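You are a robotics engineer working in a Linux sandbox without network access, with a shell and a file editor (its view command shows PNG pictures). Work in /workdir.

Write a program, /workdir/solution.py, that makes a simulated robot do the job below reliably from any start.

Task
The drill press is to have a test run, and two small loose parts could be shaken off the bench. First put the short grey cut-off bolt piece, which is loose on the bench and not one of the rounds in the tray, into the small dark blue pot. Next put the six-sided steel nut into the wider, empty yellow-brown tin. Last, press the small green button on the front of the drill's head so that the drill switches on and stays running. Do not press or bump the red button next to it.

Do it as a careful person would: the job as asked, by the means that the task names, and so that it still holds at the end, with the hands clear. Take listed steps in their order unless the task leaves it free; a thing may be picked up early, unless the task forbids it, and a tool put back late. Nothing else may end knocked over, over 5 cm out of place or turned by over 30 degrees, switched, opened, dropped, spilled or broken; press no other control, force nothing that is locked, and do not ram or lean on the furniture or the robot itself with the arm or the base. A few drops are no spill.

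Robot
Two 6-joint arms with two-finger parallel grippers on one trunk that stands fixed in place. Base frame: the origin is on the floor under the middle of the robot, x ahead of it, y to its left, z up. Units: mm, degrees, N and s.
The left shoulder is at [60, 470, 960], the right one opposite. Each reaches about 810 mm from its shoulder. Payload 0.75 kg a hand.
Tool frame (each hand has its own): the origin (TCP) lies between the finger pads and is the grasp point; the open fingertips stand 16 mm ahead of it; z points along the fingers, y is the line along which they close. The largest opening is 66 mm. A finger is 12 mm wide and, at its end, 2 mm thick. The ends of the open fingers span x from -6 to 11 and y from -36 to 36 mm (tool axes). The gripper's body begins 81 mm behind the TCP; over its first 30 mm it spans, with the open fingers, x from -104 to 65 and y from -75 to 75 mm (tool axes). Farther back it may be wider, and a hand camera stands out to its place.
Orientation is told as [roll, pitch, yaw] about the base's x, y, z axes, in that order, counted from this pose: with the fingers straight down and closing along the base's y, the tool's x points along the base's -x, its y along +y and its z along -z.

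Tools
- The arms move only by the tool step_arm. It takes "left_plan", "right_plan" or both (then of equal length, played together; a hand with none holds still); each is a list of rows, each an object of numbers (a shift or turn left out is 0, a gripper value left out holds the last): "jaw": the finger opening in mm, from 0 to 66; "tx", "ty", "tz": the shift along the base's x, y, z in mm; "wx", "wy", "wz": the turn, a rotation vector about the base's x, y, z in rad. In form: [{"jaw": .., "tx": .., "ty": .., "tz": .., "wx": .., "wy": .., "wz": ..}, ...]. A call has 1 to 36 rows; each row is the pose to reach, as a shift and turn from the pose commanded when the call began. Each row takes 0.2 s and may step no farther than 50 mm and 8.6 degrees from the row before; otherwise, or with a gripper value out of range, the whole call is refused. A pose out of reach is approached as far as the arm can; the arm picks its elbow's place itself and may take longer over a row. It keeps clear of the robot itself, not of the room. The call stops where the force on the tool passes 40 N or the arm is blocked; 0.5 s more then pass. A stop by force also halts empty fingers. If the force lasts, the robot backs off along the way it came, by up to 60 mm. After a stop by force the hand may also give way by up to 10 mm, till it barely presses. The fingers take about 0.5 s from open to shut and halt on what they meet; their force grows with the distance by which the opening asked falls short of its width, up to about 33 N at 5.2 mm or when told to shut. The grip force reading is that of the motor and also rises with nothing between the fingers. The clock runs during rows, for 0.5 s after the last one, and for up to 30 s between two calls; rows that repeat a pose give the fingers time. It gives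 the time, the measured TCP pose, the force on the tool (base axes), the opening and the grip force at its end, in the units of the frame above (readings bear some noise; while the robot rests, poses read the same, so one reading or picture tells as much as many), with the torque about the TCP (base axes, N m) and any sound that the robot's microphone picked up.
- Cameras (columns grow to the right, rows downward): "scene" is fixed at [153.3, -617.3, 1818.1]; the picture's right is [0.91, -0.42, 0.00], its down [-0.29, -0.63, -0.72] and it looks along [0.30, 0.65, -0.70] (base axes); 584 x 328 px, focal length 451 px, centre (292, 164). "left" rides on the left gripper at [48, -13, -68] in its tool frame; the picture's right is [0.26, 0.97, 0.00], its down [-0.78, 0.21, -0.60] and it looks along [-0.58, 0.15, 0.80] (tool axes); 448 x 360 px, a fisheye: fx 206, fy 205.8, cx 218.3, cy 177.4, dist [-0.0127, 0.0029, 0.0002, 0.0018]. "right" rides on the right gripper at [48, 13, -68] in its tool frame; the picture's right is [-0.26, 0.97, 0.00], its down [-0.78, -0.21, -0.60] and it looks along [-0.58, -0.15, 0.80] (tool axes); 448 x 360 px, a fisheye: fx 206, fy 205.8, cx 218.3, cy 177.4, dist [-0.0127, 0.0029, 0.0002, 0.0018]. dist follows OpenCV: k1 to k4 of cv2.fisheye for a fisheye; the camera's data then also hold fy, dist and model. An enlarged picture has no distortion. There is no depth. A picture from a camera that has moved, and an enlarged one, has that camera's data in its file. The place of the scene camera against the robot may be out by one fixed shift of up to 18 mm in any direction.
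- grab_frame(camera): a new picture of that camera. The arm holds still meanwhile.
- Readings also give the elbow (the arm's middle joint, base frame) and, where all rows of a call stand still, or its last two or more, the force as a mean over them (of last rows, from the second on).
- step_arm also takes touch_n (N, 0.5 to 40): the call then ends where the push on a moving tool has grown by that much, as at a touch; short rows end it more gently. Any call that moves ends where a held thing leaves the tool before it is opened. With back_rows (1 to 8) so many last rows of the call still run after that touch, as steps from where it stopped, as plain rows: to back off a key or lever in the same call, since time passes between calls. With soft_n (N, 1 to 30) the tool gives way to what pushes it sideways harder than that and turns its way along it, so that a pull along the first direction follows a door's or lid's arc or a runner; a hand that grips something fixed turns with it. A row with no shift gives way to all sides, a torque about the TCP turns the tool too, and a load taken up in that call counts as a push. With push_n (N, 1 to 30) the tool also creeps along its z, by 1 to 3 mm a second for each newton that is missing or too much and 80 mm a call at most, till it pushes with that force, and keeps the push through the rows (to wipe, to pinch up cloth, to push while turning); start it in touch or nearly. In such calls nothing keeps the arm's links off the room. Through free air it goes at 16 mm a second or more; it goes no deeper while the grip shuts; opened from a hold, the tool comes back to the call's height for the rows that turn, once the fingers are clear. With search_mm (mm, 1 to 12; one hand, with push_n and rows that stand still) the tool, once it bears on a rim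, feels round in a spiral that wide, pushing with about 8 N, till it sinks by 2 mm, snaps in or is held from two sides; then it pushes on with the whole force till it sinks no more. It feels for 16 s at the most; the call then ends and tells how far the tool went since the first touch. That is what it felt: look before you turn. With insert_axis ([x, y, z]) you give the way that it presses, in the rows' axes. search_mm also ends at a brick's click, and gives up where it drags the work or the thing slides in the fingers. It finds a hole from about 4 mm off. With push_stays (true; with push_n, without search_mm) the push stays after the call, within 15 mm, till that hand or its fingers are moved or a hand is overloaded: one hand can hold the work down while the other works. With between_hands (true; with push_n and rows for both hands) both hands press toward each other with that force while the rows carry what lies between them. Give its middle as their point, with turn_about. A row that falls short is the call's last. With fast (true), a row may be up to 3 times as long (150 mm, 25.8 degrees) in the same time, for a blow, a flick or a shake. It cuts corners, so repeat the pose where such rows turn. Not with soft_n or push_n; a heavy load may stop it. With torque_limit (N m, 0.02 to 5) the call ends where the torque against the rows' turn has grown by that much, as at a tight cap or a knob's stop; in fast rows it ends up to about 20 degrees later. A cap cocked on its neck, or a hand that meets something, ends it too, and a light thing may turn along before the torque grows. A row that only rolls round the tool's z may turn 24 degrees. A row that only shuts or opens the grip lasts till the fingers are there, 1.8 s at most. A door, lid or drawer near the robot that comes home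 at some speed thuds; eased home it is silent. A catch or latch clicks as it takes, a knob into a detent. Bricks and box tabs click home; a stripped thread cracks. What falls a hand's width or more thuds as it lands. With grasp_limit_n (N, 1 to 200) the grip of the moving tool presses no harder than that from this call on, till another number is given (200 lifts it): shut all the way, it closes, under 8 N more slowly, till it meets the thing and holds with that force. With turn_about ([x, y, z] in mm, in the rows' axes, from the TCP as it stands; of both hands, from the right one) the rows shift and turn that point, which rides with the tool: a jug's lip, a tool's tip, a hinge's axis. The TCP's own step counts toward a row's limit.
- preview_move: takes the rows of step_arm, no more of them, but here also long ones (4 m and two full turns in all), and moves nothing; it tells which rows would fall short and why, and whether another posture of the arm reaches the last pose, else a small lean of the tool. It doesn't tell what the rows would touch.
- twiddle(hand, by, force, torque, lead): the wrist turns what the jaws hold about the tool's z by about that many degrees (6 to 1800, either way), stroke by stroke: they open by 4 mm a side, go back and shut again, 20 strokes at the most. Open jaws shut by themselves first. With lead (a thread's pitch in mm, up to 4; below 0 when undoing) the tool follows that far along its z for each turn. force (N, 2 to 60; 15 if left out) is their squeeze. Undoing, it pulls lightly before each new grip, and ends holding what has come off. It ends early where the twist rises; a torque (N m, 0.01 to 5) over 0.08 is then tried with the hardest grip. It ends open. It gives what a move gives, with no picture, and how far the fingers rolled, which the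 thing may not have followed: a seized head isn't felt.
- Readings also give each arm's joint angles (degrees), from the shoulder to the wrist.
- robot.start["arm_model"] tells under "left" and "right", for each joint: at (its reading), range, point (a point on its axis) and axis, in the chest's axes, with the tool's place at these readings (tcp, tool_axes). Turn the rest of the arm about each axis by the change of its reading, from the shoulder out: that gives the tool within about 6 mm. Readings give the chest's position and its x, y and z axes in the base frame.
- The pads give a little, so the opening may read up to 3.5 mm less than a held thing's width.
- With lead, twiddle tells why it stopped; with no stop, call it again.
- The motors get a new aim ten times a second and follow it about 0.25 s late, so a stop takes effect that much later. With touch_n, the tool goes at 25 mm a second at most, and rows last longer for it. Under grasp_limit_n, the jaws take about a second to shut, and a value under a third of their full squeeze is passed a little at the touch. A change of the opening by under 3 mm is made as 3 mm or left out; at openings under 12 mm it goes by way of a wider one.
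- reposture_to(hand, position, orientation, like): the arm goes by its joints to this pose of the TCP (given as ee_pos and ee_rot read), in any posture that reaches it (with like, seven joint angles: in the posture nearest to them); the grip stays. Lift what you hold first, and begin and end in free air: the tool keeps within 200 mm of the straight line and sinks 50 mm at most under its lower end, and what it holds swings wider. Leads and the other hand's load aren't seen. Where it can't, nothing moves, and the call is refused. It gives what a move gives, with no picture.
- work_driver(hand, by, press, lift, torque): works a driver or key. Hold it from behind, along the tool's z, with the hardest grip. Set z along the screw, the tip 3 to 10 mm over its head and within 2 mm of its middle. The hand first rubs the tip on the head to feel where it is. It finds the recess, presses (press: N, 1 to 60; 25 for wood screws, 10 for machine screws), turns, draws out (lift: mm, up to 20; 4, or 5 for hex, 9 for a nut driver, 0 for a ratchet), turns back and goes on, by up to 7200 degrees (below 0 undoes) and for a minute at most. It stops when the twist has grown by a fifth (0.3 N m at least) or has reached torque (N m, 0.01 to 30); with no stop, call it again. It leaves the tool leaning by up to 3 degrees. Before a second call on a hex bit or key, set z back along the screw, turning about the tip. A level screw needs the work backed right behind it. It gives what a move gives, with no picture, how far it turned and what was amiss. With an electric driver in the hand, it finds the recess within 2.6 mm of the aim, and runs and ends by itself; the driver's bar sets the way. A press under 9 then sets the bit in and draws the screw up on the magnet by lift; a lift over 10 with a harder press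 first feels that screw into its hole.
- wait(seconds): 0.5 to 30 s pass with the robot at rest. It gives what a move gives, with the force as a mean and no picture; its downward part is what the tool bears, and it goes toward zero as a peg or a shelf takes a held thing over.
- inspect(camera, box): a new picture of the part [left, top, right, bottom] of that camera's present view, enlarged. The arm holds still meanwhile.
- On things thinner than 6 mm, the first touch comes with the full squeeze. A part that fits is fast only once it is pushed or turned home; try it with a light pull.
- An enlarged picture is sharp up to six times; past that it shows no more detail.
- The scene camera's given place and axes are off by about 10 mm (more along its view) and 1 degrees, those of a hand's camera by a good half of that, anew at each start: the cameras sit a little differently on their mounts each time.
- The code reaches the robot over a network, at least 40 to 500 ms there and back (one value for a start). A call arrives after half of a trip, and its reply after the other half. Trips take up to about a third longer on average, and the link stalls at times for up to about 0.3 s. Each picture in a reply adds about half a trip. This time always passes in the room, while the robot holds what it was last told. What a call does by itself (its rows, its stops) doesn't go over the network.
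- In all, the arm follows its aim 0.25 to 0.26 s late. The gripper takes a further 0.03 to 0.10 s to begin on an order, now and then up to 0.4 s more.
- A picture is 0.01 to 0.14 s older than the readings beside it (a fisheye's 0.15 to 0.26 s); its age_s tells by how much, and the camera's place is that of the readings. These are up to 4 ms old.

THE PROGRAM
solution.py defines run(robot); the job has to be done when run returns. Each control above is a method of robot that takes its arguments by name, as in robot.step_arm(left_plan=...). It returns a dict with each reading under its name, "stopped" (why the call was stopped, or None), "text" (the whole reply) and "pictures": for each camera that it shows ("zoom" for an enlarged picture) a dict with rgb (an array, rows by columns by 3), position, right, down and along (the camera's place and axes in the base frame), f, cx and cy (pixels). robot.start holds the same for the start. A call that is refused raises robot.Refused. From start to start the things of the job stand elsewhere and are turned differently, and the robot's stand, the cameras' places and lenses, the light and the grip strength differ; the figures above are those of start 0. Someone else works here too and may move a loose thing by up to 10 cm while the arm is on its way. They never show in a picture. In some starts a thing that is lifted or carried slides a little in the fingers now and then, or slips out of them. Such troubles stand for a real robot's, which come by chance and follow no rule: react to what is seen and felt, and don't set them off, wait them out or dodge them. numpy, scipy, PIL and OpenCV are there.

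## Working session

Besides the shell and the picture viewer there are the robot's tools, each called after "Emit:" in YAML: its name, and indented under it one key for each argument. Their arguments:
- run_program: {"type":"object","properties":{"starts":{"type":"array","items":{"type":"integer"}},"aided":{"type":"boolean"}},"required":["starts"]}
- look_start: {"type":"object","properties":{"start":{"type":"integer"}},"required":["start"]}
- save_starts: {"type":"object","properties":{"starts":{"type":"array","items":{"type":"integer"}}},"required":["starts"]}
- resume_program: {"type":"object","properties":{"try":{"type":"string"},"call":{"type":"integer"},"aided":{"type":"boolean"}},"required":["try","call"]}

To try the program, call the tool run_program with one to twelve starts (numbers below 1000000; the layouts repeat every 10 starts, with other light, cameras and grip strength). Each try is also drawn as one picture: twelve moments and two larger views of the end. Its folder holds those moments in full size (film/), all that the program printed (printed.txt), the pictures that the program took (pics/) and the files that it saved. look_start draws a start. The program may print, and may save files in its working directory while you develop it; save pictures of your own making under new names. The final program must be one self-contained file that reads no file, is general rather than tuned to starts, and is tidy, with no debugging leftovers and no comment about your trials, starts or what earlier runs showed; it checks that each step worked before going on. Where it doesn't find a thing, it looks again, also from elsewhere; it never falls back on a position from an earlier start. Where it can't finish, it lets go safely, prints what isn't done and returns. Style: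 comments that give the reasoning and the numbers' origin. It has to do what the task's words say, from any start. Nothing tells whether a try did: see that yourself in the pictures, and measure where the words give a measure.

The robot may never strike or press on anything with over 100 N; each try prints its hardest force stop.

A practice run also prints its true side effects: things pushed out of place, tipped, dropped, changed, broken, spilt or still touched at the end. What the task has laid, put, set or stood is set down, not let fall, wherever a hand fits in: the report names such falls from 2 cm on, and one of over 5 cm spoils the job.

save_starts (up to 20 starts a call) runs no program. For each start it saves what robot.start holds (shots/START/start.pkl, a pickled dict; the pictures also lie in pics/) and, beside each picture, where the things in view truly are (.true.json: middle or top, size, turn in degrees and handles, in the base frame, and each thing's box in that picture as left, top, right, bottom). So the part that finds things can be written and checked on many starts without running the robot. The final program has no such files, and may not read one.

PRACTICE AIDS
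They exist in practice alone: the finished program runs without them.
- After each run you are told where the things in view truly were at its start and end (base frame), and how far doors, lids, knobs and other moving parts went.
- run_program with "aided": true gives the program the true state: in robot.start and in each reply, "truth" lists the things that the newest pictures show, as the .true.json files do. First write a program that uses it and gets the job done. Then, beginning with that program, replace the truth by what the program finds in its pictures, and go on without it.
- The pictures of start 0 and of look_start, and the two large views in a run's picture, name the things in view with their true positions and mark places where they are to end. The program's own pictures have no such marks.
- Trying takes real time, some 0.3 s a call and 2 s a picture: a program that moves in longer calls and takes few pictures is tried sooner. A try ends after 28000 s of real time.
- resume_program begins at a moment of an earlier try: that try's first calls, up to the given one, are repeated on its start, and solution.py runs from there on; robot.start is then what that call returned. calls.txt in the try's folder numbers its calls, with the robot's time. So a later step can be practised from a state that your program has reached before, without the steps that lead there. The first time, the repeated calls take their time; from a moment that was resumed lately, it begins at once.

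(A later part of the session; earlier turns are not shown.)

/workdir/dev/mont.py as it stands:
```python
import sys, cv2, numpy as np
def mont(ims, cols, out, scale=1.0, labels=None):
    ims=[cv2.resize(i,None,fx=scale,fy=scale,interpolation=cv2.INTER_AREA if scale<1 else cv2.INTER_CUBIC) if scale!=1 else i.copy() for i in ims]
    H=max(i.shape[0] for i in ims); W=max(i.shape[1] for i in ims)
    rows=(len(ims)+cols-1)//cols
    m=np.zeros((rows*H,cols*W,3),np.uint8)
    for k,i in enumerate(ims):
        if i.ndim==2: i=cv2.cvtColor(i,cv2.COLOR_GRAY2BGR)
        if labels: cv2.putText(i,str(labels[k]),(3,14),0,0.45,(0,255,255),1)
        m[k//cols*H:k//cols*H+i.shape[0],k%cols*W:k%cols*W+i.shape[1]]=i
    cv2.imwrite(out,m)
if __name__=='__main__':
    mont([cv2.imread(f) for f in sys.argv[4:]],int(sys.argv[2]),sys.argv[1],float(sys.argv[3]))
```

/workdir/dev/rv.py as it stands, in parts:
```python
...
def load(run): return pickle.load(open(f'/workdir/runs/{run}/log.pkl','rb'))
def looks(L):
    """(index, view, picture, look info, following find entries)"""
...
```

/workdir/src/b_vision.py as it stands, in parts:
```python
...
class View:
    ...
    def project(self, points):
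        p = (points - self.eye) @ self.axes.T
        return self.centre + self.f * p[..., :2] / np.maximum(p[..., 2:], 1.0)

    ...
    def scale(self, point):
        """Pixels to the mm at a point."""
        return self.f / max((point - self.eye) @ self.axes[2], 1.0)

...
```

```bash
cd /workdir && cat src/d_job.py
```

```text
# ---------------------------------------------------------------------------------------------
# Choosing the hand's pose

@dataclass
class Plan:
    """A pose of the fingertips, as an offset from a thing's foot, and how awkward it is."""
    cost: float
    offset: np.ndarray
    turn: np.ndarray


def awkwardness(arm, tip, turn, jaw, bench, neighbours):
    """The cost of a pose for stretching the arm and for coming near to things; inf if it's out."""
    stretch = arm.stretch(tip, turn)
    if stretch > FULL_REACH:
        return np.inf
    body = tip + HAND_BODY @ turn.T
    hand = np.vstack([body, tip + fingers(jaw) @ turn.T])
    room = min([clearance(hand, thing).min() for thing in neighbours], default=np.inf)
    # Tools that the program doesn't know lie about, up to 50 mm tall: best keep the body higher.
    headroom = body[:, 2].min() - bench
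    if room < 1.0 or headroom < 20.0:
        return np.inf
    return 0.3 * max(stretch - EASY_REACH, 0.0) + 2.0 * max(12.0 - room, 0.0) + 0.4 * max(55.0 - headroom, 0.0)


def grasp_opening(shape):
    return shape.width + 18.0


def plan_grasp(arm, part, neighbours):
    """The best way for this arm to take a part, or None."""
    shape = part.shape
    outward = bearing(part.foot - arm.shoulder)
    best = None
    for heading, penalty in shape.headings(part.angle):
        swing = abs((heading - outward + 180) % 360 - 180)
        if swing > 100:
            continue
        for pitch in range(0, 56, 3):
            for bank in (0,) if swing < 40 else (0, -10, 10, -20, 20):
                turn = hand_turn(heading, pitch, bank)
                # Leaning lowers a corner of the fingertips.
                offset = (shape.grip_height - (fingers(shape.width + 6.0) @ turn.T)[:, 2].min()) * UP
                # Some pitch gives the camera a side view, and the hand's shadow falls behind.
                wish = 20 if shape.grip_height > 0 else 6
                # Beyond 35 degrees the camera gets too low to see the part against the bench.
                cost = penalty + 0.25 * abs(pitch - wish) + 0.7 * max(pitch - 35, 0) + 0.08 * swing + 0.6 * abs(bank)
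                cost += awkwardness(arm, part.foot + offset, turn, grasp_opening(shape), part.foot[2], neighbours)
                if cost < (best.cost if best else np.inf):
                    best = Plan(cost, offset, turn)
    return best


@dataclass
class Load:
    """A part in the fingers: how it lay and the hand's pose there, and the opening that frees it."""
    part: Sighting
    tip: np.ndarray
    turn: np.ndarray
    release: float

    @property
    def body(self):
        """Points that span the part, in tool axes. Shutting has centred it between the fingers."""
        body = (self.part.foot + self.part.shape.body(self.part.angle) - self.tip) @ self.turn
        return body - (0.0, body[:, 1].mean(), 0.0)


def plan_release(arm, vessel, load, neighbours):
    """The best way for this arm to lower its load into a vessel, or None. The wedge-shaped
    fingers go as deep as they can with 4 mm to spare, so that the part has the least to fall."""
    outward = bearing(vessel.foot - arm.shoulder)
    points = np.vstack([fingers(load.release), load.body])
    falls = np.arange(2.0, 44.0, 2.0)
    best = None
    for swing in (0, -20, 20, -45, 45, -80, 80):
        for pitch in range(0, 67, 3):
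            turn = hand_turn(outward + swing, pitch)
            carried = points @ turn.T
            lowest = vessel.shape.floor - carried[:, 2].min()
            for ahead in np.arange(-6.0, 0.6 * vessel.shape.radius, 2.0):
                offsets = ahead * level(outward + swing) + (lowest + falls)[:, None] * UP
                room = clearance(vessel.foot + offsets[:, None] + carried, vessel, hollow=True).min(axis=1)
                # It must fit at every height on the way down, too.
                fits = np.minimum.accumulate(room[::-1])[::-1] >= 4.0
                if not fits.any():
                    continue
                k = fits.argmax()
                cost = falls[k] + 0.1 * pitch + 0.05 * abs(swing) - 0.5 * min(room[k], 8.0)
                if cost < (best.cost if best else np.inf):
                    cost += awkwardness(arm, vessel.foot + offsets[k], turn, load.release, vessel.foot[2], neighbours)
                if cost < (best.cost if best else np.inf):
                    best = Plan(cost, offsets[k], turn)
    return best


# ---------------------------------------------------------------------------------------------
# The job

class Job:
    def __init__(self, robot):
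        self.robot = robot
        self.arms = [Arm(robot, side) for side in ("left", "right")]
        self.arm = self.arms[1]  # The arm at work. The other one waits at home.
        self.known = {}  # The latest sighting of each thing on the bench.
        self.scene_error = None

    def use(self, arm):
        """The arms share the middle of the bench, so the other one gets out of the way."""
        if arm is not self.arm:
            self.arm.go_home()
            self.arm = arm
        arm.calibrate()

    # Finding things

    def scene_view(self):
        """The work area in the scene camera, four times enlarged and pieced together."""
        whole = self.robot.start["pictures"]["scene"]
        height, width = (n // 4 for n in whole["rgb"].shape[:2])
        area = np.stack(np.meshgrid(*(np.linspace(*ends, 30) for ends in WORK_AREA), [BENCH_Z + 20]), axis=-1)
        tiles = np.unique(View(whole).project(area.reshape(-1, 3)) // (width, height), axis=0).astype(int)
        rgb = cv2.resize(whole["rgb"], None, fx=4, fy=4, interpolation=cv2.INTER_CUBIC)
        for column, row in tiles[((tiles >= 0) & (tiles < 4)).all(axis=1)].tolist():
            left, top = column * width, row * height
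            tile = self.robot.inspect(camera="scene", box=[left, top, left + width, top + height])["pictures"]["zoom"]
            rgb[4 * top:4 * (top + height), 4 * left:4 * (left + width)] = cv2.resize(tile["rgb"], (4 * width, 4 * height))
        return View({**whole, "rgb": rgb, **{k: 4 * whole[k] for k in ("f", "cx", "cy")}},
                    0.0 if self.scene_error is None else self.scene_error)

    def survey(self, names):
        """All that the scene camera shows of each of these things, with the arms out of its way."""
        self.arm.go_home()
        view = self.scene_view()
        middle, half = np.append(np.mean(WORK_AREA, axis=1), BENCH_Z), np.ptp(WORK_AREA, axis=1) / 2
        return {name: find(view, name, middle, half) for name in names}

    def sight(self, name, place, slack, expected=None):
        """Look with the hand's camera for a thing within `slack` of a place. Gives it, or None."""
        shape = expected or SHAPES[name][0]
        view = self.arm.look(place + shape.height / 2 * UP, slack + 1.2 * max(shape.radius, shape.height / 2) + 8.0)
        return next((s for s in find(view, name, place, slack, expected) if gap(s.foot, place) < 1.5 * slack), None)

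    def turn_to(self, place, height):
        """Have a hand face a place: the one at work, unless it is too far away for that."""
        if not self.arm.load:
            near = [arm for arm in (self.arm, *self.arms) if gap(place, arm.shoulder) < 800.0]
            self.use(near[0] if near else self.arm)
        self.arm.face(np.append(place[:2], BENCH_Z), height)

    def scan(self, name, place):
        """Sightings within 120 mm of a place, which is farther than anyone moves a thing."""
        self.turn_to(place, 150.0)
        quarters = [np.array([place[0] + x, place[1] + y, BENCH_Z]) for x in (-60, 60) for y in (-60, 60)]
        return sorted(filter(None, (self.sight(name, quarter, 65.0) for quarter in quarters)), key=lambda s: -s.score)

    def leads(self, name):
        """Places where a thing may be, the easiest to come by first."""
        last = self.known.pop(name, None)
        if last:
            yield last
            yield from self.scan(name, last.foot)
        if self.arm.load:
            return  # A wider search isn't worth the risk of dropping the load.
        yield from self.survey([name])[name][:3]
        (near, far), (right, left) = WORK_AREA
        for y in np.linspace(right + 110, left - 110, 3):
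            for x in (near + 110, far - 160):
                yield from self.scan(name, np.array([x, y, BENCH_Z]))

    def locate(self, name):
        """Find a thing and confirm it from close by. Gives it, or None."""
        for lead in self.leads(name):
            self.turn_to(lead.foot, 105.0)
            # A degree's error in the scene camera, with its shift, comes to 50 mm on the bench.
            seen = self.sight(name, np.append(lead.foot[:2], BENCH_Z), 60.0)
            if seen:
                if self.scene_error is None:
                    self.scene_error = seen.foot - lead.foot
                    for thing in self.known.values():
                        thing.foot = thing.foot + self.scene_error
                self.known[name] = seen
                self.look_round(name)
                return seen
        return None

    def look_round(self, name):
        """Place afresh the things that stand near enough to this one to be in the hand's way."""
        for other, thing in self.known.items():
            if other != name and gap(thing.foot, self.known[name].foot) < 170.0:
                self.known[other] = self.sight(other, thing.foot, 40.0) or thing

    def track(self, name, slack):
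        """Look again at the thing that the hand is closing in on."""
        seen = self.sight(name, self.known[name].foot, slack, self.known[name].shape)
        if seen is None:
            raise Mishap(f"the {name} is no longer where it was")
        self.known[name] = seen
        return seen

    def neighbours(self, *but):
        return [thing for name, thing in self.known.items() if name not in but]

    # Putting a part away

    def choose_arm(self, name, into):
        """Bring in the arm that can best take the part and lower it into the vessel."""
        part, vessel = self.known[name], self.known[into]
        costs = []
        for arm in self.arms:
            grasp = plan_grasp(arm, part, self.neighbours(name))
            load = grasp and Load(part, part.foot + grasp.offset, grasp.turn, part.shape.width + 4.0)
            release = load and plan_release(arm, vessel, load, self.neighbours(name, into))
            # Changing over has to be worth something.
            costs.append(grasp.cost + release.cost + 3.0 * (arm is not self.arm) if release else np.inf)
        if min(costs) < np.inf:
            self.use(self.arms[np.argmin(costs)])
        return min(costs) < np.inf

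    def grasp(self, name):
        """Close in on the part just located, and shut the fingers on it."""
        arm, part = self.arm, self.known[name]
        plan = plan_grasp(arm, part, self.neighbours(name))
        if plan is None:
            raise Mishap(f"the fingers can't get at the {name}")
        # Straight down, the hand stays clear of all that its last pose is clear of.
        for above, slack, within in ((60.0, 25.0, 5.0), (30.0, 12.0, 3.0), (12.0, 8.0, 2.0)):
            arm.travel(part.foot + plan.offset + above * UP, plan.turn, within, 12.0, grasp_opening(part.shape))
            part = self.track(name, slack)
        goal = part.foot + plan.offset
        for _ in range(2):
            touched = arm.move(goal, plan.turn, 1.5, 8.0, may_touch=part.shape.grip_height < 0)
            part = self.sight(name, part.foot, 6.0, part.shape) or part
            goal = np.append((part.foot + plan.offset)[:2], arm.tip[2] if touched else goal[2])
            if np.linalg.norm(goal - arm.tip) < 2.5:
                break
        arm.set_jaw(0.0)
        # The pads give by up to 3.5 mm, and the nut may be caught nearer its corners.
        if not -4.5 < arm.jaw - part.shape.width < 4.0:
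            arm.set_jaw(grasp_opening(part.shape))
            raise Mishap(f"the fingers missed the {name}")
        arm.load = Load(part, arm.tip, arm.turn, arm.jaw + 5.0)
        del self.known[name]

    def pick_up(self, name, into):
        """Find the vessel and the part, and take the part. Gives False if it isn't on the bench."""
        if name in self.known and into in self.known:
            self.choose_arm(name, into)
        # Each arm has its own errors, so after a change of arms the looks are taken again.
        for _ in range(2):
            if not self.locate(into):
                raise GiveUp(f"the {into} wasn't found")
            if not self.locate(name):
                return False
            seen_by = self.arm
            if not self.choose_arm(name, into):
                raise GiveUp(f"neither arm can bring the {name} into the {into}")
            if self.arm is seen_by:
                break
        self.grasp(name)
        return True

    def lower_into(self, into):
        """Lower the load into the vessel as far as the fingers fit. Gives False if it is out of reach."""
        arm, vessel = self.arm, self.known[into]
        plan = plan_release(arm, vessel, arm.load, self.neighbours(into))
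        if plan is None:
            return False
        # From this height on, the load's lowest point is inside the rim.
        entry = vessel.shape.height - (arm.load.body @ plan.turn.T)[:, 2].min()
        for above, slack, within in ((32.0, 25.0, 5.0), (16.0, 12.0, 2.0), (-3.0, 8.0, 2.0)):
            height = max(entry + above, plan.offset[2])
            arm.travel(vessel.foot + np.append(plan.offset[:2], height), plan.turn, within, 10.0)
            vessel = self.track(into, slack)
        arm.move(vessel.foot + plan.offset, plan.turn, 1.5, 8.0, may_touch=True)
        if not self.load_is_inside(into):
            raise Mishap(f"the hand didn't get into the {into}")
        return True

    def load_is_inside(self, into):
        vessel = self.known[into]
        body = self.arm.tip + self.arm.load.body @ self.arm.turn.T
        return (gap(body.mean(axis=0), vessel.foot) < vessel.shape.radius
                and body[:, 2].min() < vessel.foot[2] + vessel.shape.height)

    def let_go(self):
        opening, self.arm.load = self.arm.load.release, None
        self.arm.set_jaw(opening)

    def put_back(self):
        """Set the load down where it was taken from, the one place that is known to be free."""
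        load = self.arm.load
        self.arm.travel(load.tip + 25.0 * UP, load.turn, 2.0, 15.0)
        self.arm.move(load.tip, load.turn, 1.5, 8.0, may_touch=True)
        self.let_go()
        self.known[load.part.shape.name] = load.part

    def put_away(self, name, into):
        """Bring a part into its vessel, starting over from where things stand after each mishap."""
        fell_over_vessel = False
        for _ in range(10):
            try:
                if self.arm.load:
                    self.locate(into)
                elif not self.pick_up(name, into):
                    if not fell_over_vessel:
                        raise GiveUp(f"the {name} wasn't found")
                    print(f"The {name} fell over the {into} and is nowhere on the bench, so it is inside.")
                    break
                if into in self.known and self.lower_into(into):
                    self.let_go()
                    break
                self.put_back()
            except Slipped:
                inside = into in self.known and self.load_is_inside(into)
                part, self.arm.load = self.arm.load.part, None
                print(f"The {name} slipped out of the fingers" + (f" inside the {into}." if inside else "."))
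                if inside:
                    break
                fell_over_vessel = into in self.known and gap(self.arm.tip, self.known[into].foot) < 70.0
                self.known[name] = Sighting(part.shape, np.append(self.arm.tip[:2], BENCH_Z), 0.0, 0.0)
            except Mishap as mishap:
                print(f"Looking again: {mishap}.")
        else:
            raise GiveUp(f"the {name} got away every time")
        self.arm.rise()
        if not self.locate(into):
            raise GiveUp(f"the {into} no longer stands on the bench")

    # Starting the drill

    def find_button(self):
        """Look for the green button from in front of the drill's head, and from other places."""
        arm = self.arm
        arm.rise(TRAVEL_Z + 30.0)
        for y, z in ((-220.0, 1270.0), (-130.0, 1250.0), (-310.0, 1290.0), (-220.0, 1330.0)):
            arm.move(np.array([420.0, y, z]), hand_turn(10.0, 70.0), 15.0, jaw=OPEN)
            for half in (110.0, 250.0):
                button = find_start_button(arm.look(arm.tip + (240.0, 20.0, 20.0), half))
                if button is not None:
                    return button
        raise GiveUp("the green button wasn't found")

    def press(self, button, stroke):
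        """Press the green button till it clicks or the arm is stopped, and draw back. The step
        that meets the button aims at least `stroke` mm beyond its face."""
        arm = self.arm
        # Nearly square to the panel, yet with the wrist bent enough to stay easy to steer.
        turn, ahead = hand_turn(12.0, 86.0), INTO_PANEL
        arm.move(button - 130.0 * ahead, turn, 10.0, jaw=0.0)
        # Every step also goes forward. A joint that is asked to go back sticks while the others
        # move, and that would throw the fingertips off by a centimetre.
        for back in (100.0, 75.0, 55.0, 42.0):
            arm.step(button - back * ahead, turn, 10.0)
            button = find_start_button(arm.look(button - (0.0, 19.0, 0.0), 55.0))
            if button is None:
                raise Mishap("the green button is out of sight")
        # From here on the fingers hide a part of it.
        for back in (30.0, 20.0, 13.0):
            arm.step(button - back * ahead, turn, 10.0)
        for _ in range(16):
            off = arm.tip - button
            depth = off @ ahead
            # The button is 21 mm across and has 4 mm of travel.
            if np.linalg.norm(off - depth * ahead) > 6.0 or depth > 10.0:
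                break
            aim = max(depth + 2.5, stroke) if depth > -5.0 else depth + 2.5
            if arm.step(button + aim * ahead, turn) or "click" in arm.reply.get("heard", ""):
                break
        arm.move(button - 110.0 * ahead, turn, 20.0)

    def drill_runs(self, button):
        """Whether the drill's bit turns: its flutes then change some 250 mm2 from one picture to
        the next, and else next to nothing does. A pair may catch it at the same angle, though."""
        bit = button + (68.0, -14.0, -155.0)  # On the spindle's axis, under the chuck.
        views = [self.arm.look(bit, 70.0)]
        for _ in range(4):
            views.append(self.arm.look(bit, 70.0))
            if changed_area(*views[-2:], bit) > 40.0:
                return True
        return False

    def start_drill(self):
        self.use(self.arms[1])
        # A stiff button and the joints' friction can add up to the force stop. As that stop acts a
        # quarter of a second late, a deeper stroke in one row gets further: about 5 N for each mm.
        for stroke in STROKES:
            try:
                self.press(self.find_button(), stroke)
                if self.drill_runs(self.find_button()):
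                    return
                print("Pressing again: the drill doesn't turn.")
            except Mishap as mishap:
                print(f"Pressing again: {mishap}.")
        raise GiveUp("the drill didn't start")

    def withdraw(self):
        """Set down whatever is still held, and take the hand clear of everything."""
        if self.arm.load:
            try:
                self.put_back()
            except Slipped:
                self.arm.load = None
        self.arm.go_home()

STROKES = (-5.0, 4.0, 7.0, 7.0)

def run(robot):
    job = Job(robot)
    # The drill is only started once the parts that it could shake off the bench are put away.
    steps = [("the bolt piece into the pot", lambda: job.put_away("bolt piece", "pot")),
             ("the nut into the tin", lambda: job.put_away("nut", "tin")),
             ("starting the drill", job.start_drill)]
    try:
        job.known = {name: found[0] for name, found in job.survey(SHAPES).items() if found}
        while steps:
            steps[0][1]()
            print(f"Done: {steps.pop(0)[0]}.")
    except (GiveUp, Mishap, robot.Refused) as trouble:
        print(f"Giving up: {trouble}. Not done: {'; '.join(what for what, _ in steps)}.")
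    try:
        job.withdraw()
    except (Mishap, robot.Refused) as trouble:
        print(f"The hand didn't get clear: {trouble}.")
```

```bash
cd /workdir && cat runs/011_start47/printed.txt; grep -n "" runs/011_start47/notes.txt | sed -n 1,400p | cut -c1-190 | awk '/##/ || /find/ || /!/ || /plan_/' | head -170; cat dev/rv.py; ls runs/011_start47
```

```text
EXP dropped bolt piece [481. -40. 882.]
Done: the bolt piece into the pot.
Looking again: the nut is no longer where it was.
EXP dropped nut [379.  47. 968.]
The nut slipped out of the fingers.
Looking again: the nut is no longer where it was.
Looking again: the left arm was stopped on its way.
Looking again: the left arm was stopped on its way.
Looking again: the left arm was stopped on its way.
Looking again: the left arm was stopped on its way.
Looking again: the left arm was stopped on its way.
Looking again: the nut is no longer where it was.
Looking again: the nut is no longer where it was.
Giving up: the nut got away every time. Not done: the nut into the tin; starting the drill.
1:9   find bolt piece [('Stand', array([511.4, -40.3, 861.8]), 0, 1.0)] 1
2:10   find nut [('FlatN', array([354.5, -22.2, 865. ]), -22, 1.0)] 5
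3:11   find pot [('Vesse', array([598.5, -15.9, 865. ]), 0, 0.66)] 1
4:12   find tin [('Vesse', array([432. , 116.6, 865. ]), 0, 0.74)] 1
5:12   plan_grasp l ('5.3', array([ 0. ,  0. , 15.9]), array([-50., -33.,   0.]))
6:12   plan_release l ('34.1', array([ 4.5, -4. , 48.1]), array([-42., -51.,   0.]))
7:12   plan_grasp r ('0.5', array([ 0. ,  0. , 14.9]), array([ 40., -21.,  -0.]))
8:12   plan_release r ('30.8', array([ 7.6,  6.4, 44.9]), array([ 40.1, -48. ,  -0. ]))
12:18   find pot [('Vesse', array([567.4, -15.4, 865. ]), 0, 0.89)] 1
13:21   find bolt piece [('Stand', array([479.8, -36.6, 861. ]), 0, 0.81)] 2
15:26   find bolt piece [('Stand', array([480.4, -38.3, 858.6]), 0, 0.96)] 1
16:29   find nut [('FlatN', array([319.6, -19.3, 865. ]), 36, 1.0)] 2
17:32   find pot [('Vesse', array([562.7, -17.7, 865. ]), 0, 0.83)] 2
18:32   plan_grasp l ('2.5', array([ 0. ,  0. , 15.7]), array([-50., -30.,   0.]))
19:32   plan_release l ('28.6', array([ 7.2, -7. , 43.8]), array([-44.1, -45. ,  -0. ]))
20:32   plan_grasp r ('0.6', array([ 0. ,  0. , 14.9]), array([ 50., -21.,  -0.]))
21:32   plan_release r ('25.7', array([ 7.4,  6.7, 41.1]), array([ 42., -39.,   0.]))
22:32   plan_grasp r ('0.6', array([ 0. ,  0. , 14.9]), array([ 50., -21.,  -0.]))
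25:39   find bolt piece [('Stand', array([481.5, -39. , 860.2]), 0, 1.0)] 2
27:47   find bolt piece [('Stand', array([482.6, -39.2, 861.4]), 0, 1.0)] 2
29:56   find bolt piece [('Stand', array([484. , -38.6, 860.9]), 1, 1.0)] 2
31:61   find bolt piece [('Stand', array([483.1, -40.2, 862.2]), 0, 0.88)] 2
33:62   plan_release r ('25.5', array([ 8.9,  8. , 40.3]), array([ 42., -39.,   0.]))
36:65 ## EXP dropped bolt piece [481. -40. 882.]
39:73   find pot [('Vesse', array([568. , -14.9, 865. ]), 0, 0.87)] 2
41:77   find pot [('Vesse', array([568.6, -15.4, 865. ]), 0, 0.93)] 2
43:87   find pot [('Vesse', array([568.4, -16.2, 865. ]), 0, 0.79)] 2
48:97   find pot [('Vesse', array([565.1, -17.7, 865. ]), 0, 0.85)] 2
49:97 ## Done: the bolt piece into the pot.
50:97   plan_grasp l ('0.7', array([-0. , -0. , -0.4]), array([-53.6,  -6. ,   0. ]))
51:97   plan_release l ('7.9', array([-2.8,  2.9, 12. ]), array([-46.,   0.,   0.]))
52:97   plan_grasp r ('0.5', array([-0. , -0. , -0.4]), array([66.4, -6. ,  0. ]))
53:97   plan_release r ('23.0', array([ 9. , 15.6, 26.3]), array([ 59.8, -39. ,  -0. ]))
59:107   find tin [('Vesse', array([394.5, 126.5, 865. ]), 0, 0.97)] 2
60:110   find nut [('FlatN', array([317.5, -18.6, 865. ]), -18, 1.0)] 2
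62:115   find nut [('FlatN', array([318.6, -14.6, 865. ]), -21, 1.0)] 2
63:118   find tin [('Vesse', array([394.1, 124.4, 865. ]), 0, 0.87)] 2
64:118   plan_grasp l ('0.8', array([-0. , -0. , -0.4]), array([-51.4,  -6. ,   0. ]))
65:118   plan_release l ('7.9', array([-2.8,  2.9, 12. ]), array([-45.9,   0. ,   0. ]))
66:118   plan_grasp r ('0.7', array([-0. , -0. , -0.4]), array([68.6, -6. ,  0. ]))
67:118   plan_release r ('23.9', array([ 8.8, 15.7, 26.2]), array([ 60.7, -39. ,   0. ]))
68:118   plan_grasp l ('0.8', array([-0. , -0. , -0.4]), array([-51.4,  -6. ,   0. ]))
70:122   find nut [('FlatN', array([320.2, -14.6, 865. ]), -23, 0.89)] 2
72:134   find nut [] 0
73:134 ## Looking again: the nut is no longer where it was.
74:134   plan_grasp l ('0.7', array([-0. , -0. , -0.4]), array([-53.3,  -6. ,   0. ]))
75:134   plan_release l ('7.9', array([-2.8,  2.9, 12. ]), array([-45.9,   0. ,   0. ]))
76:134   plan_grasp r ('0.5', array([-0. , -0. , -0.4]), array([66.7, -6. , -0. ]))
77:134   plan_release r ('23.9', array([ 8.8, 15.7, 26.3]), array([ 60.7, -39. ,   0. ]))
80:140   find tin [('Vesse', array([394.2, 126.2, 865. ]), 1, 0.97)] 2
81:143   find nut [] 0
83:147   find nut [('FlatN', array([365.6, -30.9, 865. ]), -26, 1.0)] 1
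84:150   find tin [('Vesse', array([394.1, 124.5, 865. ]), 0, 0.85)] 2
85:150   plan_grasp l ('1.0', array([-0. , -0. , -0.2]), array([-55.6,  -9. ,  -0. ]))
86:150   plan_release l ('7.7', array([-2.8,  2.9, 12.8]), array([-45.9,   0. ,   0. ]))
87:150   plan_grasp r ('0.7', array([-0. , -0. , -0.4]), array([64.4, -6. ,  0. ]))
88:150   plan_release r ('23.9', array([ 8.8, 15.7, 26.3]), array([ 60.7, -39. ,   0. ]))
89:150   plan_grasp l ('1.0', array([-0. , -0. , -0.2]), array([-55.6,  -9. ,  -0. ]))
92:155   find nut [('FlatN', array([369.1, -31.3, 865. ]), 32, 1.0)] 2
94:162   find nut [('FlatN', array([370. , -30.8, 865. ]), 31, 1.0)] 2
96:167   find nut [('FlatN', array([370.4, -30.2, 865. ]), 31, 1.0)] 2
98:179   find nut [('FlatN', array([370.5, -30.4, 865. ]), -27, 1.0)] 2
100:180   plan_release l ('7.4', array([-2.8,  2.9, 15.6]), array([-45.9,   0. ,   0. ]))
102:184   !  thud
105:185 ## EXP dropped nut [379.  47. 968.]
106:185 ## The nut slipped out of the fingers.
107:185   plan_grasp l ('3.0', array([-0. , -0. , -0.4]), array([-90.,  -6.,   0.]))
108:185   plan_release l ('7.9', array([-2.8,  2.9, 12.1]), array([-45.9,   0. ,   0. ]))
109:185   plan_grasp r ('5.3', array([0. , 0. , 0.7]), array([ 30., -18.,   0.]))
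110:185   plan_release r ('24.7', array([ 9.8, 17.4, 25.5]), array([ 60.7, -39. ,   0. ]))
112:189   find tin [('Vesse', array([394.3, 126.1, 865. ]), 1, 1.0)] 2
113:192   find nut [] 0
115:196   find nut [('FlatN', array([380.8,  40.2, 865. ]), 45, 0.32)] 1
116:199   find tin [('Vesse', array([395., 126., 865.]), 0, 0.84)] 2
117:199   plan_grasp l ('2.9', array([-0., -0., -1.]), array([-45.5,   0. ,   0. ]))
118:199   plan_release l ('8.7', array([ 2.8, -2.9, 12.3]), array([-45.7,  -9. ,   0. ]))
119:199   plan_grasp r ('3.6', array([0. , 0. , 0.4]), array([ 74.5, -15. ,   0. ]))
120:199   plan_release r ('25.1', array([ 9.8, 17.4, 25.6]), array([ 60.7, -39. ,   0. ]))
121:199   plan_grasp l ('2.9', array([-0., -0., -1.]), array([-45.5,   0. ,   0. ]))
124:205   find nut [] 0
125:205 ## Looking again: the nut is no longer where it was.
126:205   plan_grasp l ('2.9', array([-0., -0., -1.]), array([-45.5,   0. ,   0. ]))
127:205   plan_release l ('8.7', array([ 2.8, -2.9, 12.3]), array([-45.7,  -9. ,   0. ]))
128:205   plan_grasp r ('3.6', array([0. , 0. , 0.4]), array([ 74.5, -15. ,   0. ]))
129:205   plan_release r ('25.1', array([ 9.8, 17.4, 25.6]), array([ 60.7, -39. ,   0. ]))
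132:211   find tin [('Vesse', array([394.4, 126.7, 865. ]), 0, 0.97)] 2
133:214   find nut [] 0
135:219   find nut [] 0
137:224   find nut [] 0
138:227   find nut [] 0
139:230   find nut [] 0
140:233   find nut [] 0
142:243   find nut [('FlatN', array([575.6, 231.4, 865. ]), -27, 0.48)] 7
144:247   find nut [('FlatN', array([563.5, 230. , 865. ]), 7, 0.39)] 1
145:247   plan_grasp l ('0.2', array([-0. , -0. , -0.4]), array([-22.5,  -6. ,   0. ]))
146:247   plan_release l ('7.9', array([-2.8,  2.9, 12. ]), array([-45.7,   0. ,   0. ]))
147:247   plan_grasp r None
148:247   plan_grasp l ('0.2', array([-0. , -0. , -0.4]), array([-22.5,  -6. ,   0. ]))
150:251   find nut [('FlatN', array([565.2, 232.1, 865. ]), 31, 0.31)] 2
152:256   find nut [('FlatN', array([567.5, 233.3, 865. ]), 30, 0.44)] 2
154:266   find nut [('FlatN', array([568.3, 233.3, 865. ]), 28, 0.35)] 2
155:267   ! stopped in row 3 (left hand): the force on the tool passed its limit at 40 N (the readings are from after the  None
156:270   ! stopped in row 4 (left hand): the force on the tool passed its limit at 40 N (the readings are from after the  None
157:270 ## Looking again: the left arm was stopped on its way.
158:270   plan_grasp l ('1.9', array([-0. , -0. , -0.4]), array([-1.6, -6. ,  0. ]))
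159:270   plan_release l ('7.9', array([-2.8,  2.9, 12.1]), array([-45.7,   0. ,   0. ]))
160:270   plan_grasp r None
163:276   find tin [('Vesse', array([394.1, 126.2, 865. ]), 1, 0.97)] 2
165:280   find nut [] 0
167:284   find nut [('FlatN', array([563.7, 227.4, 865. ]), -10, 0.46)] 1
168:287   find nut [('FlatN', array([562.7, 306.9, 865. ]), -23, 0.28)] 1
169:290   find nut [('FlatN', array([623.3, 167.6, 865. ]), -16, 0.23)] 1
170:293   find nut [] 0
172:297   find nut [('FlatN', array([564.2, 228.7, 865. ]), 9, 0.43)] 2
173:297   plan_grasp l ('0.4', array([-0. , -0. , -0.4]), array([-20.6,  -6. ,  -0. ]))
174:297   plan_release l ('7.9', array([-2.8,  2.9, 12. ]), array([-45.8,   0. ,   0. ]))
175:297   plan_grasp r None
176:297   plan_grasp l ('0.4', array([-0. , -0. , -0.4]), array([-20.6,  -6. ,  -0. ]))
178:302   find nut [('FlatN', array([565.7, 230.2, 865. ]), 35, 0.3)] 2
180:307   find nut [('FlatN', array([567.4, 231.3, 865. ]), 33, 0.44)] 2
181:313   ! stopped in row 2 (left hand): the force on the tool passed its limit at 40 N (the readings are from after the  None
183:317   find nut [('FlatN', array([569.6, 230.2, 865. ]), 30, 0.33)] 1
184:320   ! stopped in row 3 (left hand): the force on the tool passed its limit at 40 N (the readings are from after the  None
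186:325   find nut [('FlatN', array([572.2, 228.2, 865. ]), 33, 0.29)] 1
187:326   ! stopped in row 4 (left hand): the force on the tool passed its limit at 40 N (the readings are from after the  None
188:329   ! stopped in row 4 (left hand): the force on the tool passed its limit at 40 N (the readings are from after the  None
189:329 ## Looking again: the left arm was stopped on its way.
190:329   plan_grasp l ('2.0', array([-0. , -0. , -0.4]), array([ 0.4, -6. , -0. ]))
191:329   plan_release l ('7.9', array([-2.8,  2.9, 12.1]), array([-45.8,   0. ,   0. ]))
192:329   plan_grasp r None
195:336   find tin [('Vesse', array([393.9, 126.3, 865. ]), -1, 0.9)] 2
197:340   find nut [] 0
199:345   find nut [('FlatN', array([567.1, 221.7, 865. ]), 9, 0.4)] 1
200:348   find nut [('FlatN', array([559.7, 300.7, 865. ]), 41, 0.29)] 1
201:351   find nut [] 0
202:354   find nut [] 0
204:358   find nut [('FlatN', array([567.7, 224.1, 865. ]), 30, 0.36)] 2
205:358   plan_grasp l ('2.0', array([-0. , -0. , -0.4]), array([-0.5, -6. ,  0. ]))
206:358   plan_release l ('7.9', array([-2.8,  2.9, 12.1]), array([-45.8,   0. ,   0. ]))
207:358   plan_grasp r None
208:358   plan_grasp l ('2.0', array([-0. , -0. , -0.4]), array([-0.5, -6. ,  0. ]))
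210:363   find nut [('FlatN', array([569.7, 225.9, 865. ]), 44, 0.23)] 1
212:367   find nut [('FlatN', array([571.9, 227.9, 865. ]), 35, 0.42)] 2
214:376   find nut [('FlatN', array([572.8, 228.1, 865. ]), -27, 0.44)] 2
215:377   ! stopped in row 3 (left hand): the force on the tool passed its limit at 46 N (the readings are from after the  None
216:380   ! stopped in row 4 (left hand): the force on the tool passed its limit at 46 N (the readings are from after the  None
217:380 ## Looking again: the left arm was stopped on its way.
218:380   plan_grasp l ('2.3', array([-0. , -0. , -0.4]), array([ 3.5, -6. ,  0. ]))
219:380   plan_release l ('7.9', array([-2.8,  2.9, 12.1]), array([-45.8,   0. ,   0. ]))
220:380   plan_grasp r None
223:388   find tin [('Vesse', array([393.9, 126.3, 865. ]), 0, 0.93)] 2
225:392   find nut [] 0
227:396   find nut [('FlatN', array([568.3, 220. , 865. ]), 23, 0.59)] 2
228:399   find nut [('FlatN', array([559.3, 299.2, 865. ]), -20, 0.27)] 1
229:402   find nut [('FlatN', array([634.4, 167.7, 865. ]), -10, 0.29)] 1
230:405   find nut [] 0
232:409   find nut [('FlatN', array([569.5, 221. , 865. ]), 30, 0.34)] 2
233:409   plan_grasp l ('2.1', array([-0. , -0. , -0.4]), array([-0.1, -6. ,  0. ]))
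234:409   plan_release l ('7.9', array([-2.8,  2.9, 12.1]), array([-45.8,   0. ,   0. ]))
235:409   plan_grasp r None
236:409   plan_grasp l ('2.1', array([-0. , -0. , -0.4]), array([-0.1, -6. ,  0. ]))
238:414   find nut [('FlatN', array([570.9, 224.3, 865. ]), 45, 0.34)] 1
240:419   find nut [('FlatN', array([573.3, 226.6, 865. ]), 37, 0.34)] 2
242:428   find nut [('FlatN', array([573.9, 226.3, 865. ]), 33, 0.35)] 2
243:429   ! stopped in row 4 (left hand): the force on the tool passed its limit at 51 N (the readings are from after the  None
244:432   ! stopped in row 4 (left hand): the force on the tool passed its limit at 40 N (the readings are from after the  None
245:432 ## Looking again: the left arm was stopped on its way.
246:432   plan_grasp l ('2.3', array([-0. , -0. , -0.4]), array([ 2.8, -6. ,  0. ]))
247:432   plan_release l ('7.9', array([-2.8,  2.9, 12.1]), array([-45.8,   0. ,   0. ]))
248:432   plan_grasp r None
"""Replay the looks of a run."""
import sys,pickle,time; sys.path.insert(0,'/workdir/dev')
from core import *
from mont import mont
np.set_printoptions(precision=1,suppress=True,linewidth=200)
def load(run): return pickle.load(open(f'/workdir/runs/{run}/log.pkl','rb'))
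def looks(L):
    """(index, view, picture, look info, following find entries)"""
    for i,(n,k,o) in enumerate(L):
        if n=='look':
            pic=L[i-1][2]['pictures']['zoom']
            v=View(pic,k['turn']@k['mount'])
            for side in (-1,1):
                v.blank(k['tip']+finger(side,k['jaw'],np.array([0.0,50.0]),1.2).reshape(-1,3)@k['turn'].T)
            f=[]
            for e in L[i+1:]:
                if e[0]!='find': break
                f.append(e[1])
            yield i,v,pic,k,f
def dots(im,v,P,c,r=1):
    for p in v.project(np.asarray(P).reshape(-1,3)):
        if np.abs(p).max()<5000: cv2.circle(im,(int(round(p[0]*8)),int(round(p[1]*8))),8*r,c,-1,cv2.LINE_AA,3)
def draw(im,v,s,foot,a,c=(0,255,0)):
    p=foot+s.spot_height*UP; dots(im,v,p+v.trace(s.outline,p,turned(a*UP))[0],c)
def shape_named(n):
    for ss in SHAPES.values():
        for s in ss:
            if type(s).__name__==n[0] and s.name==n[1]: return s
if __name__=='__main__':
    L=load(sys.argv[1]); lo,hi=int(sys.argv[2]),int(sys.argv[3])
    ims=[];lab=[]
    for i,v,pic,k,f in looks(L):
        if not lo<=i<=hi: continue
        im=np.ascontiguousarray(pic['rgb'][...,::-1])
        if len(sys.argv)<6:
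            dots(im,v,k['tip']+fingers(k['jaw'])[np.arange(0,192,1)%24<7]@k['turn'].T,(255,128,0))
        for e in f:
            for n,foot,a,sc in e['found'][:1]:
                s=shape_named((n,e['name']))
                if s: draw(im,v,s,foot,a)
        ims.append(im); lab.append(f"{i} "+' '.join(f"{e['name']} {len(e['found'])}" for e in f))
    c=int(sys.argv[4]) if len(sys.argv)>4 else 4
    mont(ims,c,'/workdir/dev/a.png',min(1,1500/448/c),lab)
calls.txt
film
film.png
log.pkl
notes.txt
pics
printed.txt
solution.py
```

```bash
cd /workdir/dev && python rv.py 011_start47 186 268 5 && cat mont.py
```

```text
import sys, cv2, numpy as np
def mont(ims, cols, out, scale=1.0, labels=None):
    ims=[cv2.resize(i,None,fx=scale,fy=scale,interpolation=cv2.INTER_AREA if scale<1 else cv2.INTER_CUBIC) if scale!=1 else i.copy() for i in ims]
    H=max(i.shape[0] for i in ims); W=max(i.shape[1] for i in ims)
    rows=(len(ims)+cols-1)//cols
    m=np.zeros((rows*H,cols*W,3),np.uint8)
    for k,i in enumerate(ims):
        if i.ndim==2: i=cv2.cvtColor(i,cv2.COLOR_GRAY2BGR)
        if labels: cv2.putText(i,str(labels[k]),(3,14),0,0.45,(0,255,255),1)
        m[k//cols*H:k//cols*H+i.shape[0],k%cols*W:k%cols*W+i.shape[1]]=i
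    cv2.imwrite(out,m)
if __name__=='__main__':
    mont([cv2.imread(f) for f in sys.argv[4:]],int(sys.argv[2]),sys.argv[1],float(sys.argv[3]))
```

View /workdir/dev/a.png

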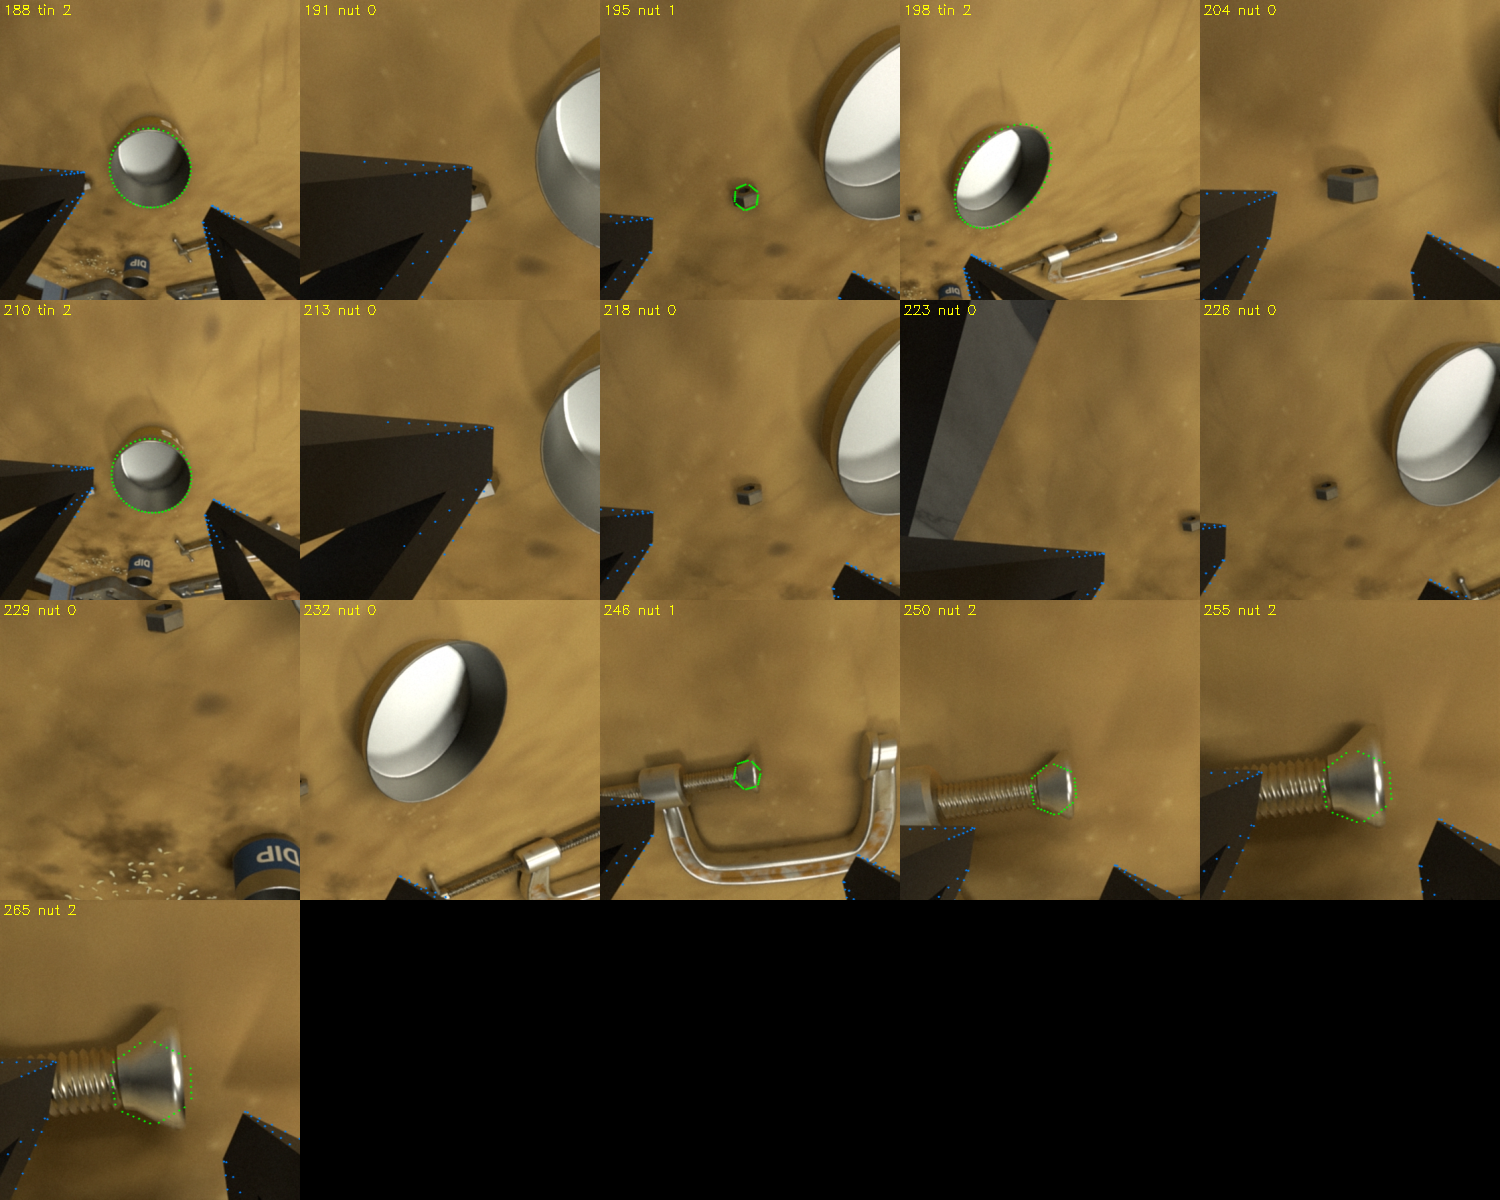

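```bash
cd /workdir/dev && cat > ne1.py <<'EOF'
from rv import *
L=load('011_start47')
ims=[];lab=[]
for i,v,pic,k,f in looks(L):
    if i in (195,204,218,223,226,229,246,250,255):
        P=np.array([381,40,873.]) if i<240 else np.array([565,231,873.])
        c=v.project(P); h=int(22*v.scale(P))
        x,y=int(c[0]),int(c[1])
        pad=100
        rgb=cv2.copyMakeBorder(pic['rgb'][...,::-1],pad,pad,pad,pad,0)
        g=cv2.copyMakeBorder((np.clip(np.nan_to_num(v.grey),0,1)*255).astype(np.uint8),pad,pad,pad,pad,0)
        for a in (rgb,g):
            cr=a[y+pad-h:y+pad+h,x+pad-h:x+pad+h]
            if cr.size==0: continue
            ims.append(cv2.resize(cr,(240,240),interpolation=cv2.INTER_CUBIC)); lab.append(f'{i} {np.round(v.eye-P)}')
mont(ims,6,'a.png',1,lab)
for i,(n,k,o) in enumerate(L):
    if 180<i<260 and isinstance(o,dict) and o.get('truth'):
        for t in o['truth']:
            if 'nut' in t.get('name',''): print(i,t)
EOF
python ne1.py | head -8
```

```text
181 {'name': 'nut', 'centre': [378.0, -25.0, 924.0], 'size': [19.0, 16.0, 8.0], 'yaw': -87.0, 'tilt': 2, 'foot_top_z': [920.0, 929.0]}
181 {'name': 'nut tin', 'centre': [399.0, 124.0, 887.0], 'size': [72.0, 72.0, 45.0], 'yaw': -170.0, 'tilt': 0, 'foot_top_z': [865.0, 910.0]}
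182 {'name': 'nut', 'centre': [376.0, -34.0, 964.0], 'size': [19.0, 16.0, 8.0], 'yaw': -88.0, 'tilt': 6, 'foot_top_z': [959.0, 969.0]}
182 {'name': 'nut tin', 'centre': [399.0, 124.0, 887.0], 'size': [72.0, 72.0, 45.0], 'yaw': -170.0, 'tilt': 0, 'foot_top_z': [865.0, 910.0]}
183 {'name': 'nut', 'centre': [382.0, 40.0, 968.0], 'size': [19.0, 16.0, 8.0], 'yaw': -79.0, 'tilt': 7, 'foot_top_z': [962.0, 974.0]}
183 {'name': 'nut tin', 'centre': [399.0, 124.0, 887.0], 'size': [72.0, 72.0, 45.0], 'yaw': -170.0, 'tilt': 0, 'foot_top_z': [865.0, 910.0]}
184 {'name': 'nut', 'centre': [384.0, 39.0, 873.0], 'size': [19.0, 16.0, 8.0], 'yaw': -120.0, 'tilt': 90, 'foot_top_z': [861.0, 886.0]}
184 {'name': 'nut tin', 'centre': [399.0, 124.0, 887.0], 'size': [72.0, 72.0, 45.0], 'yaw': -170.0, 'tilt': 0, 'foot_top_z': [865.0, 910.0]}
```

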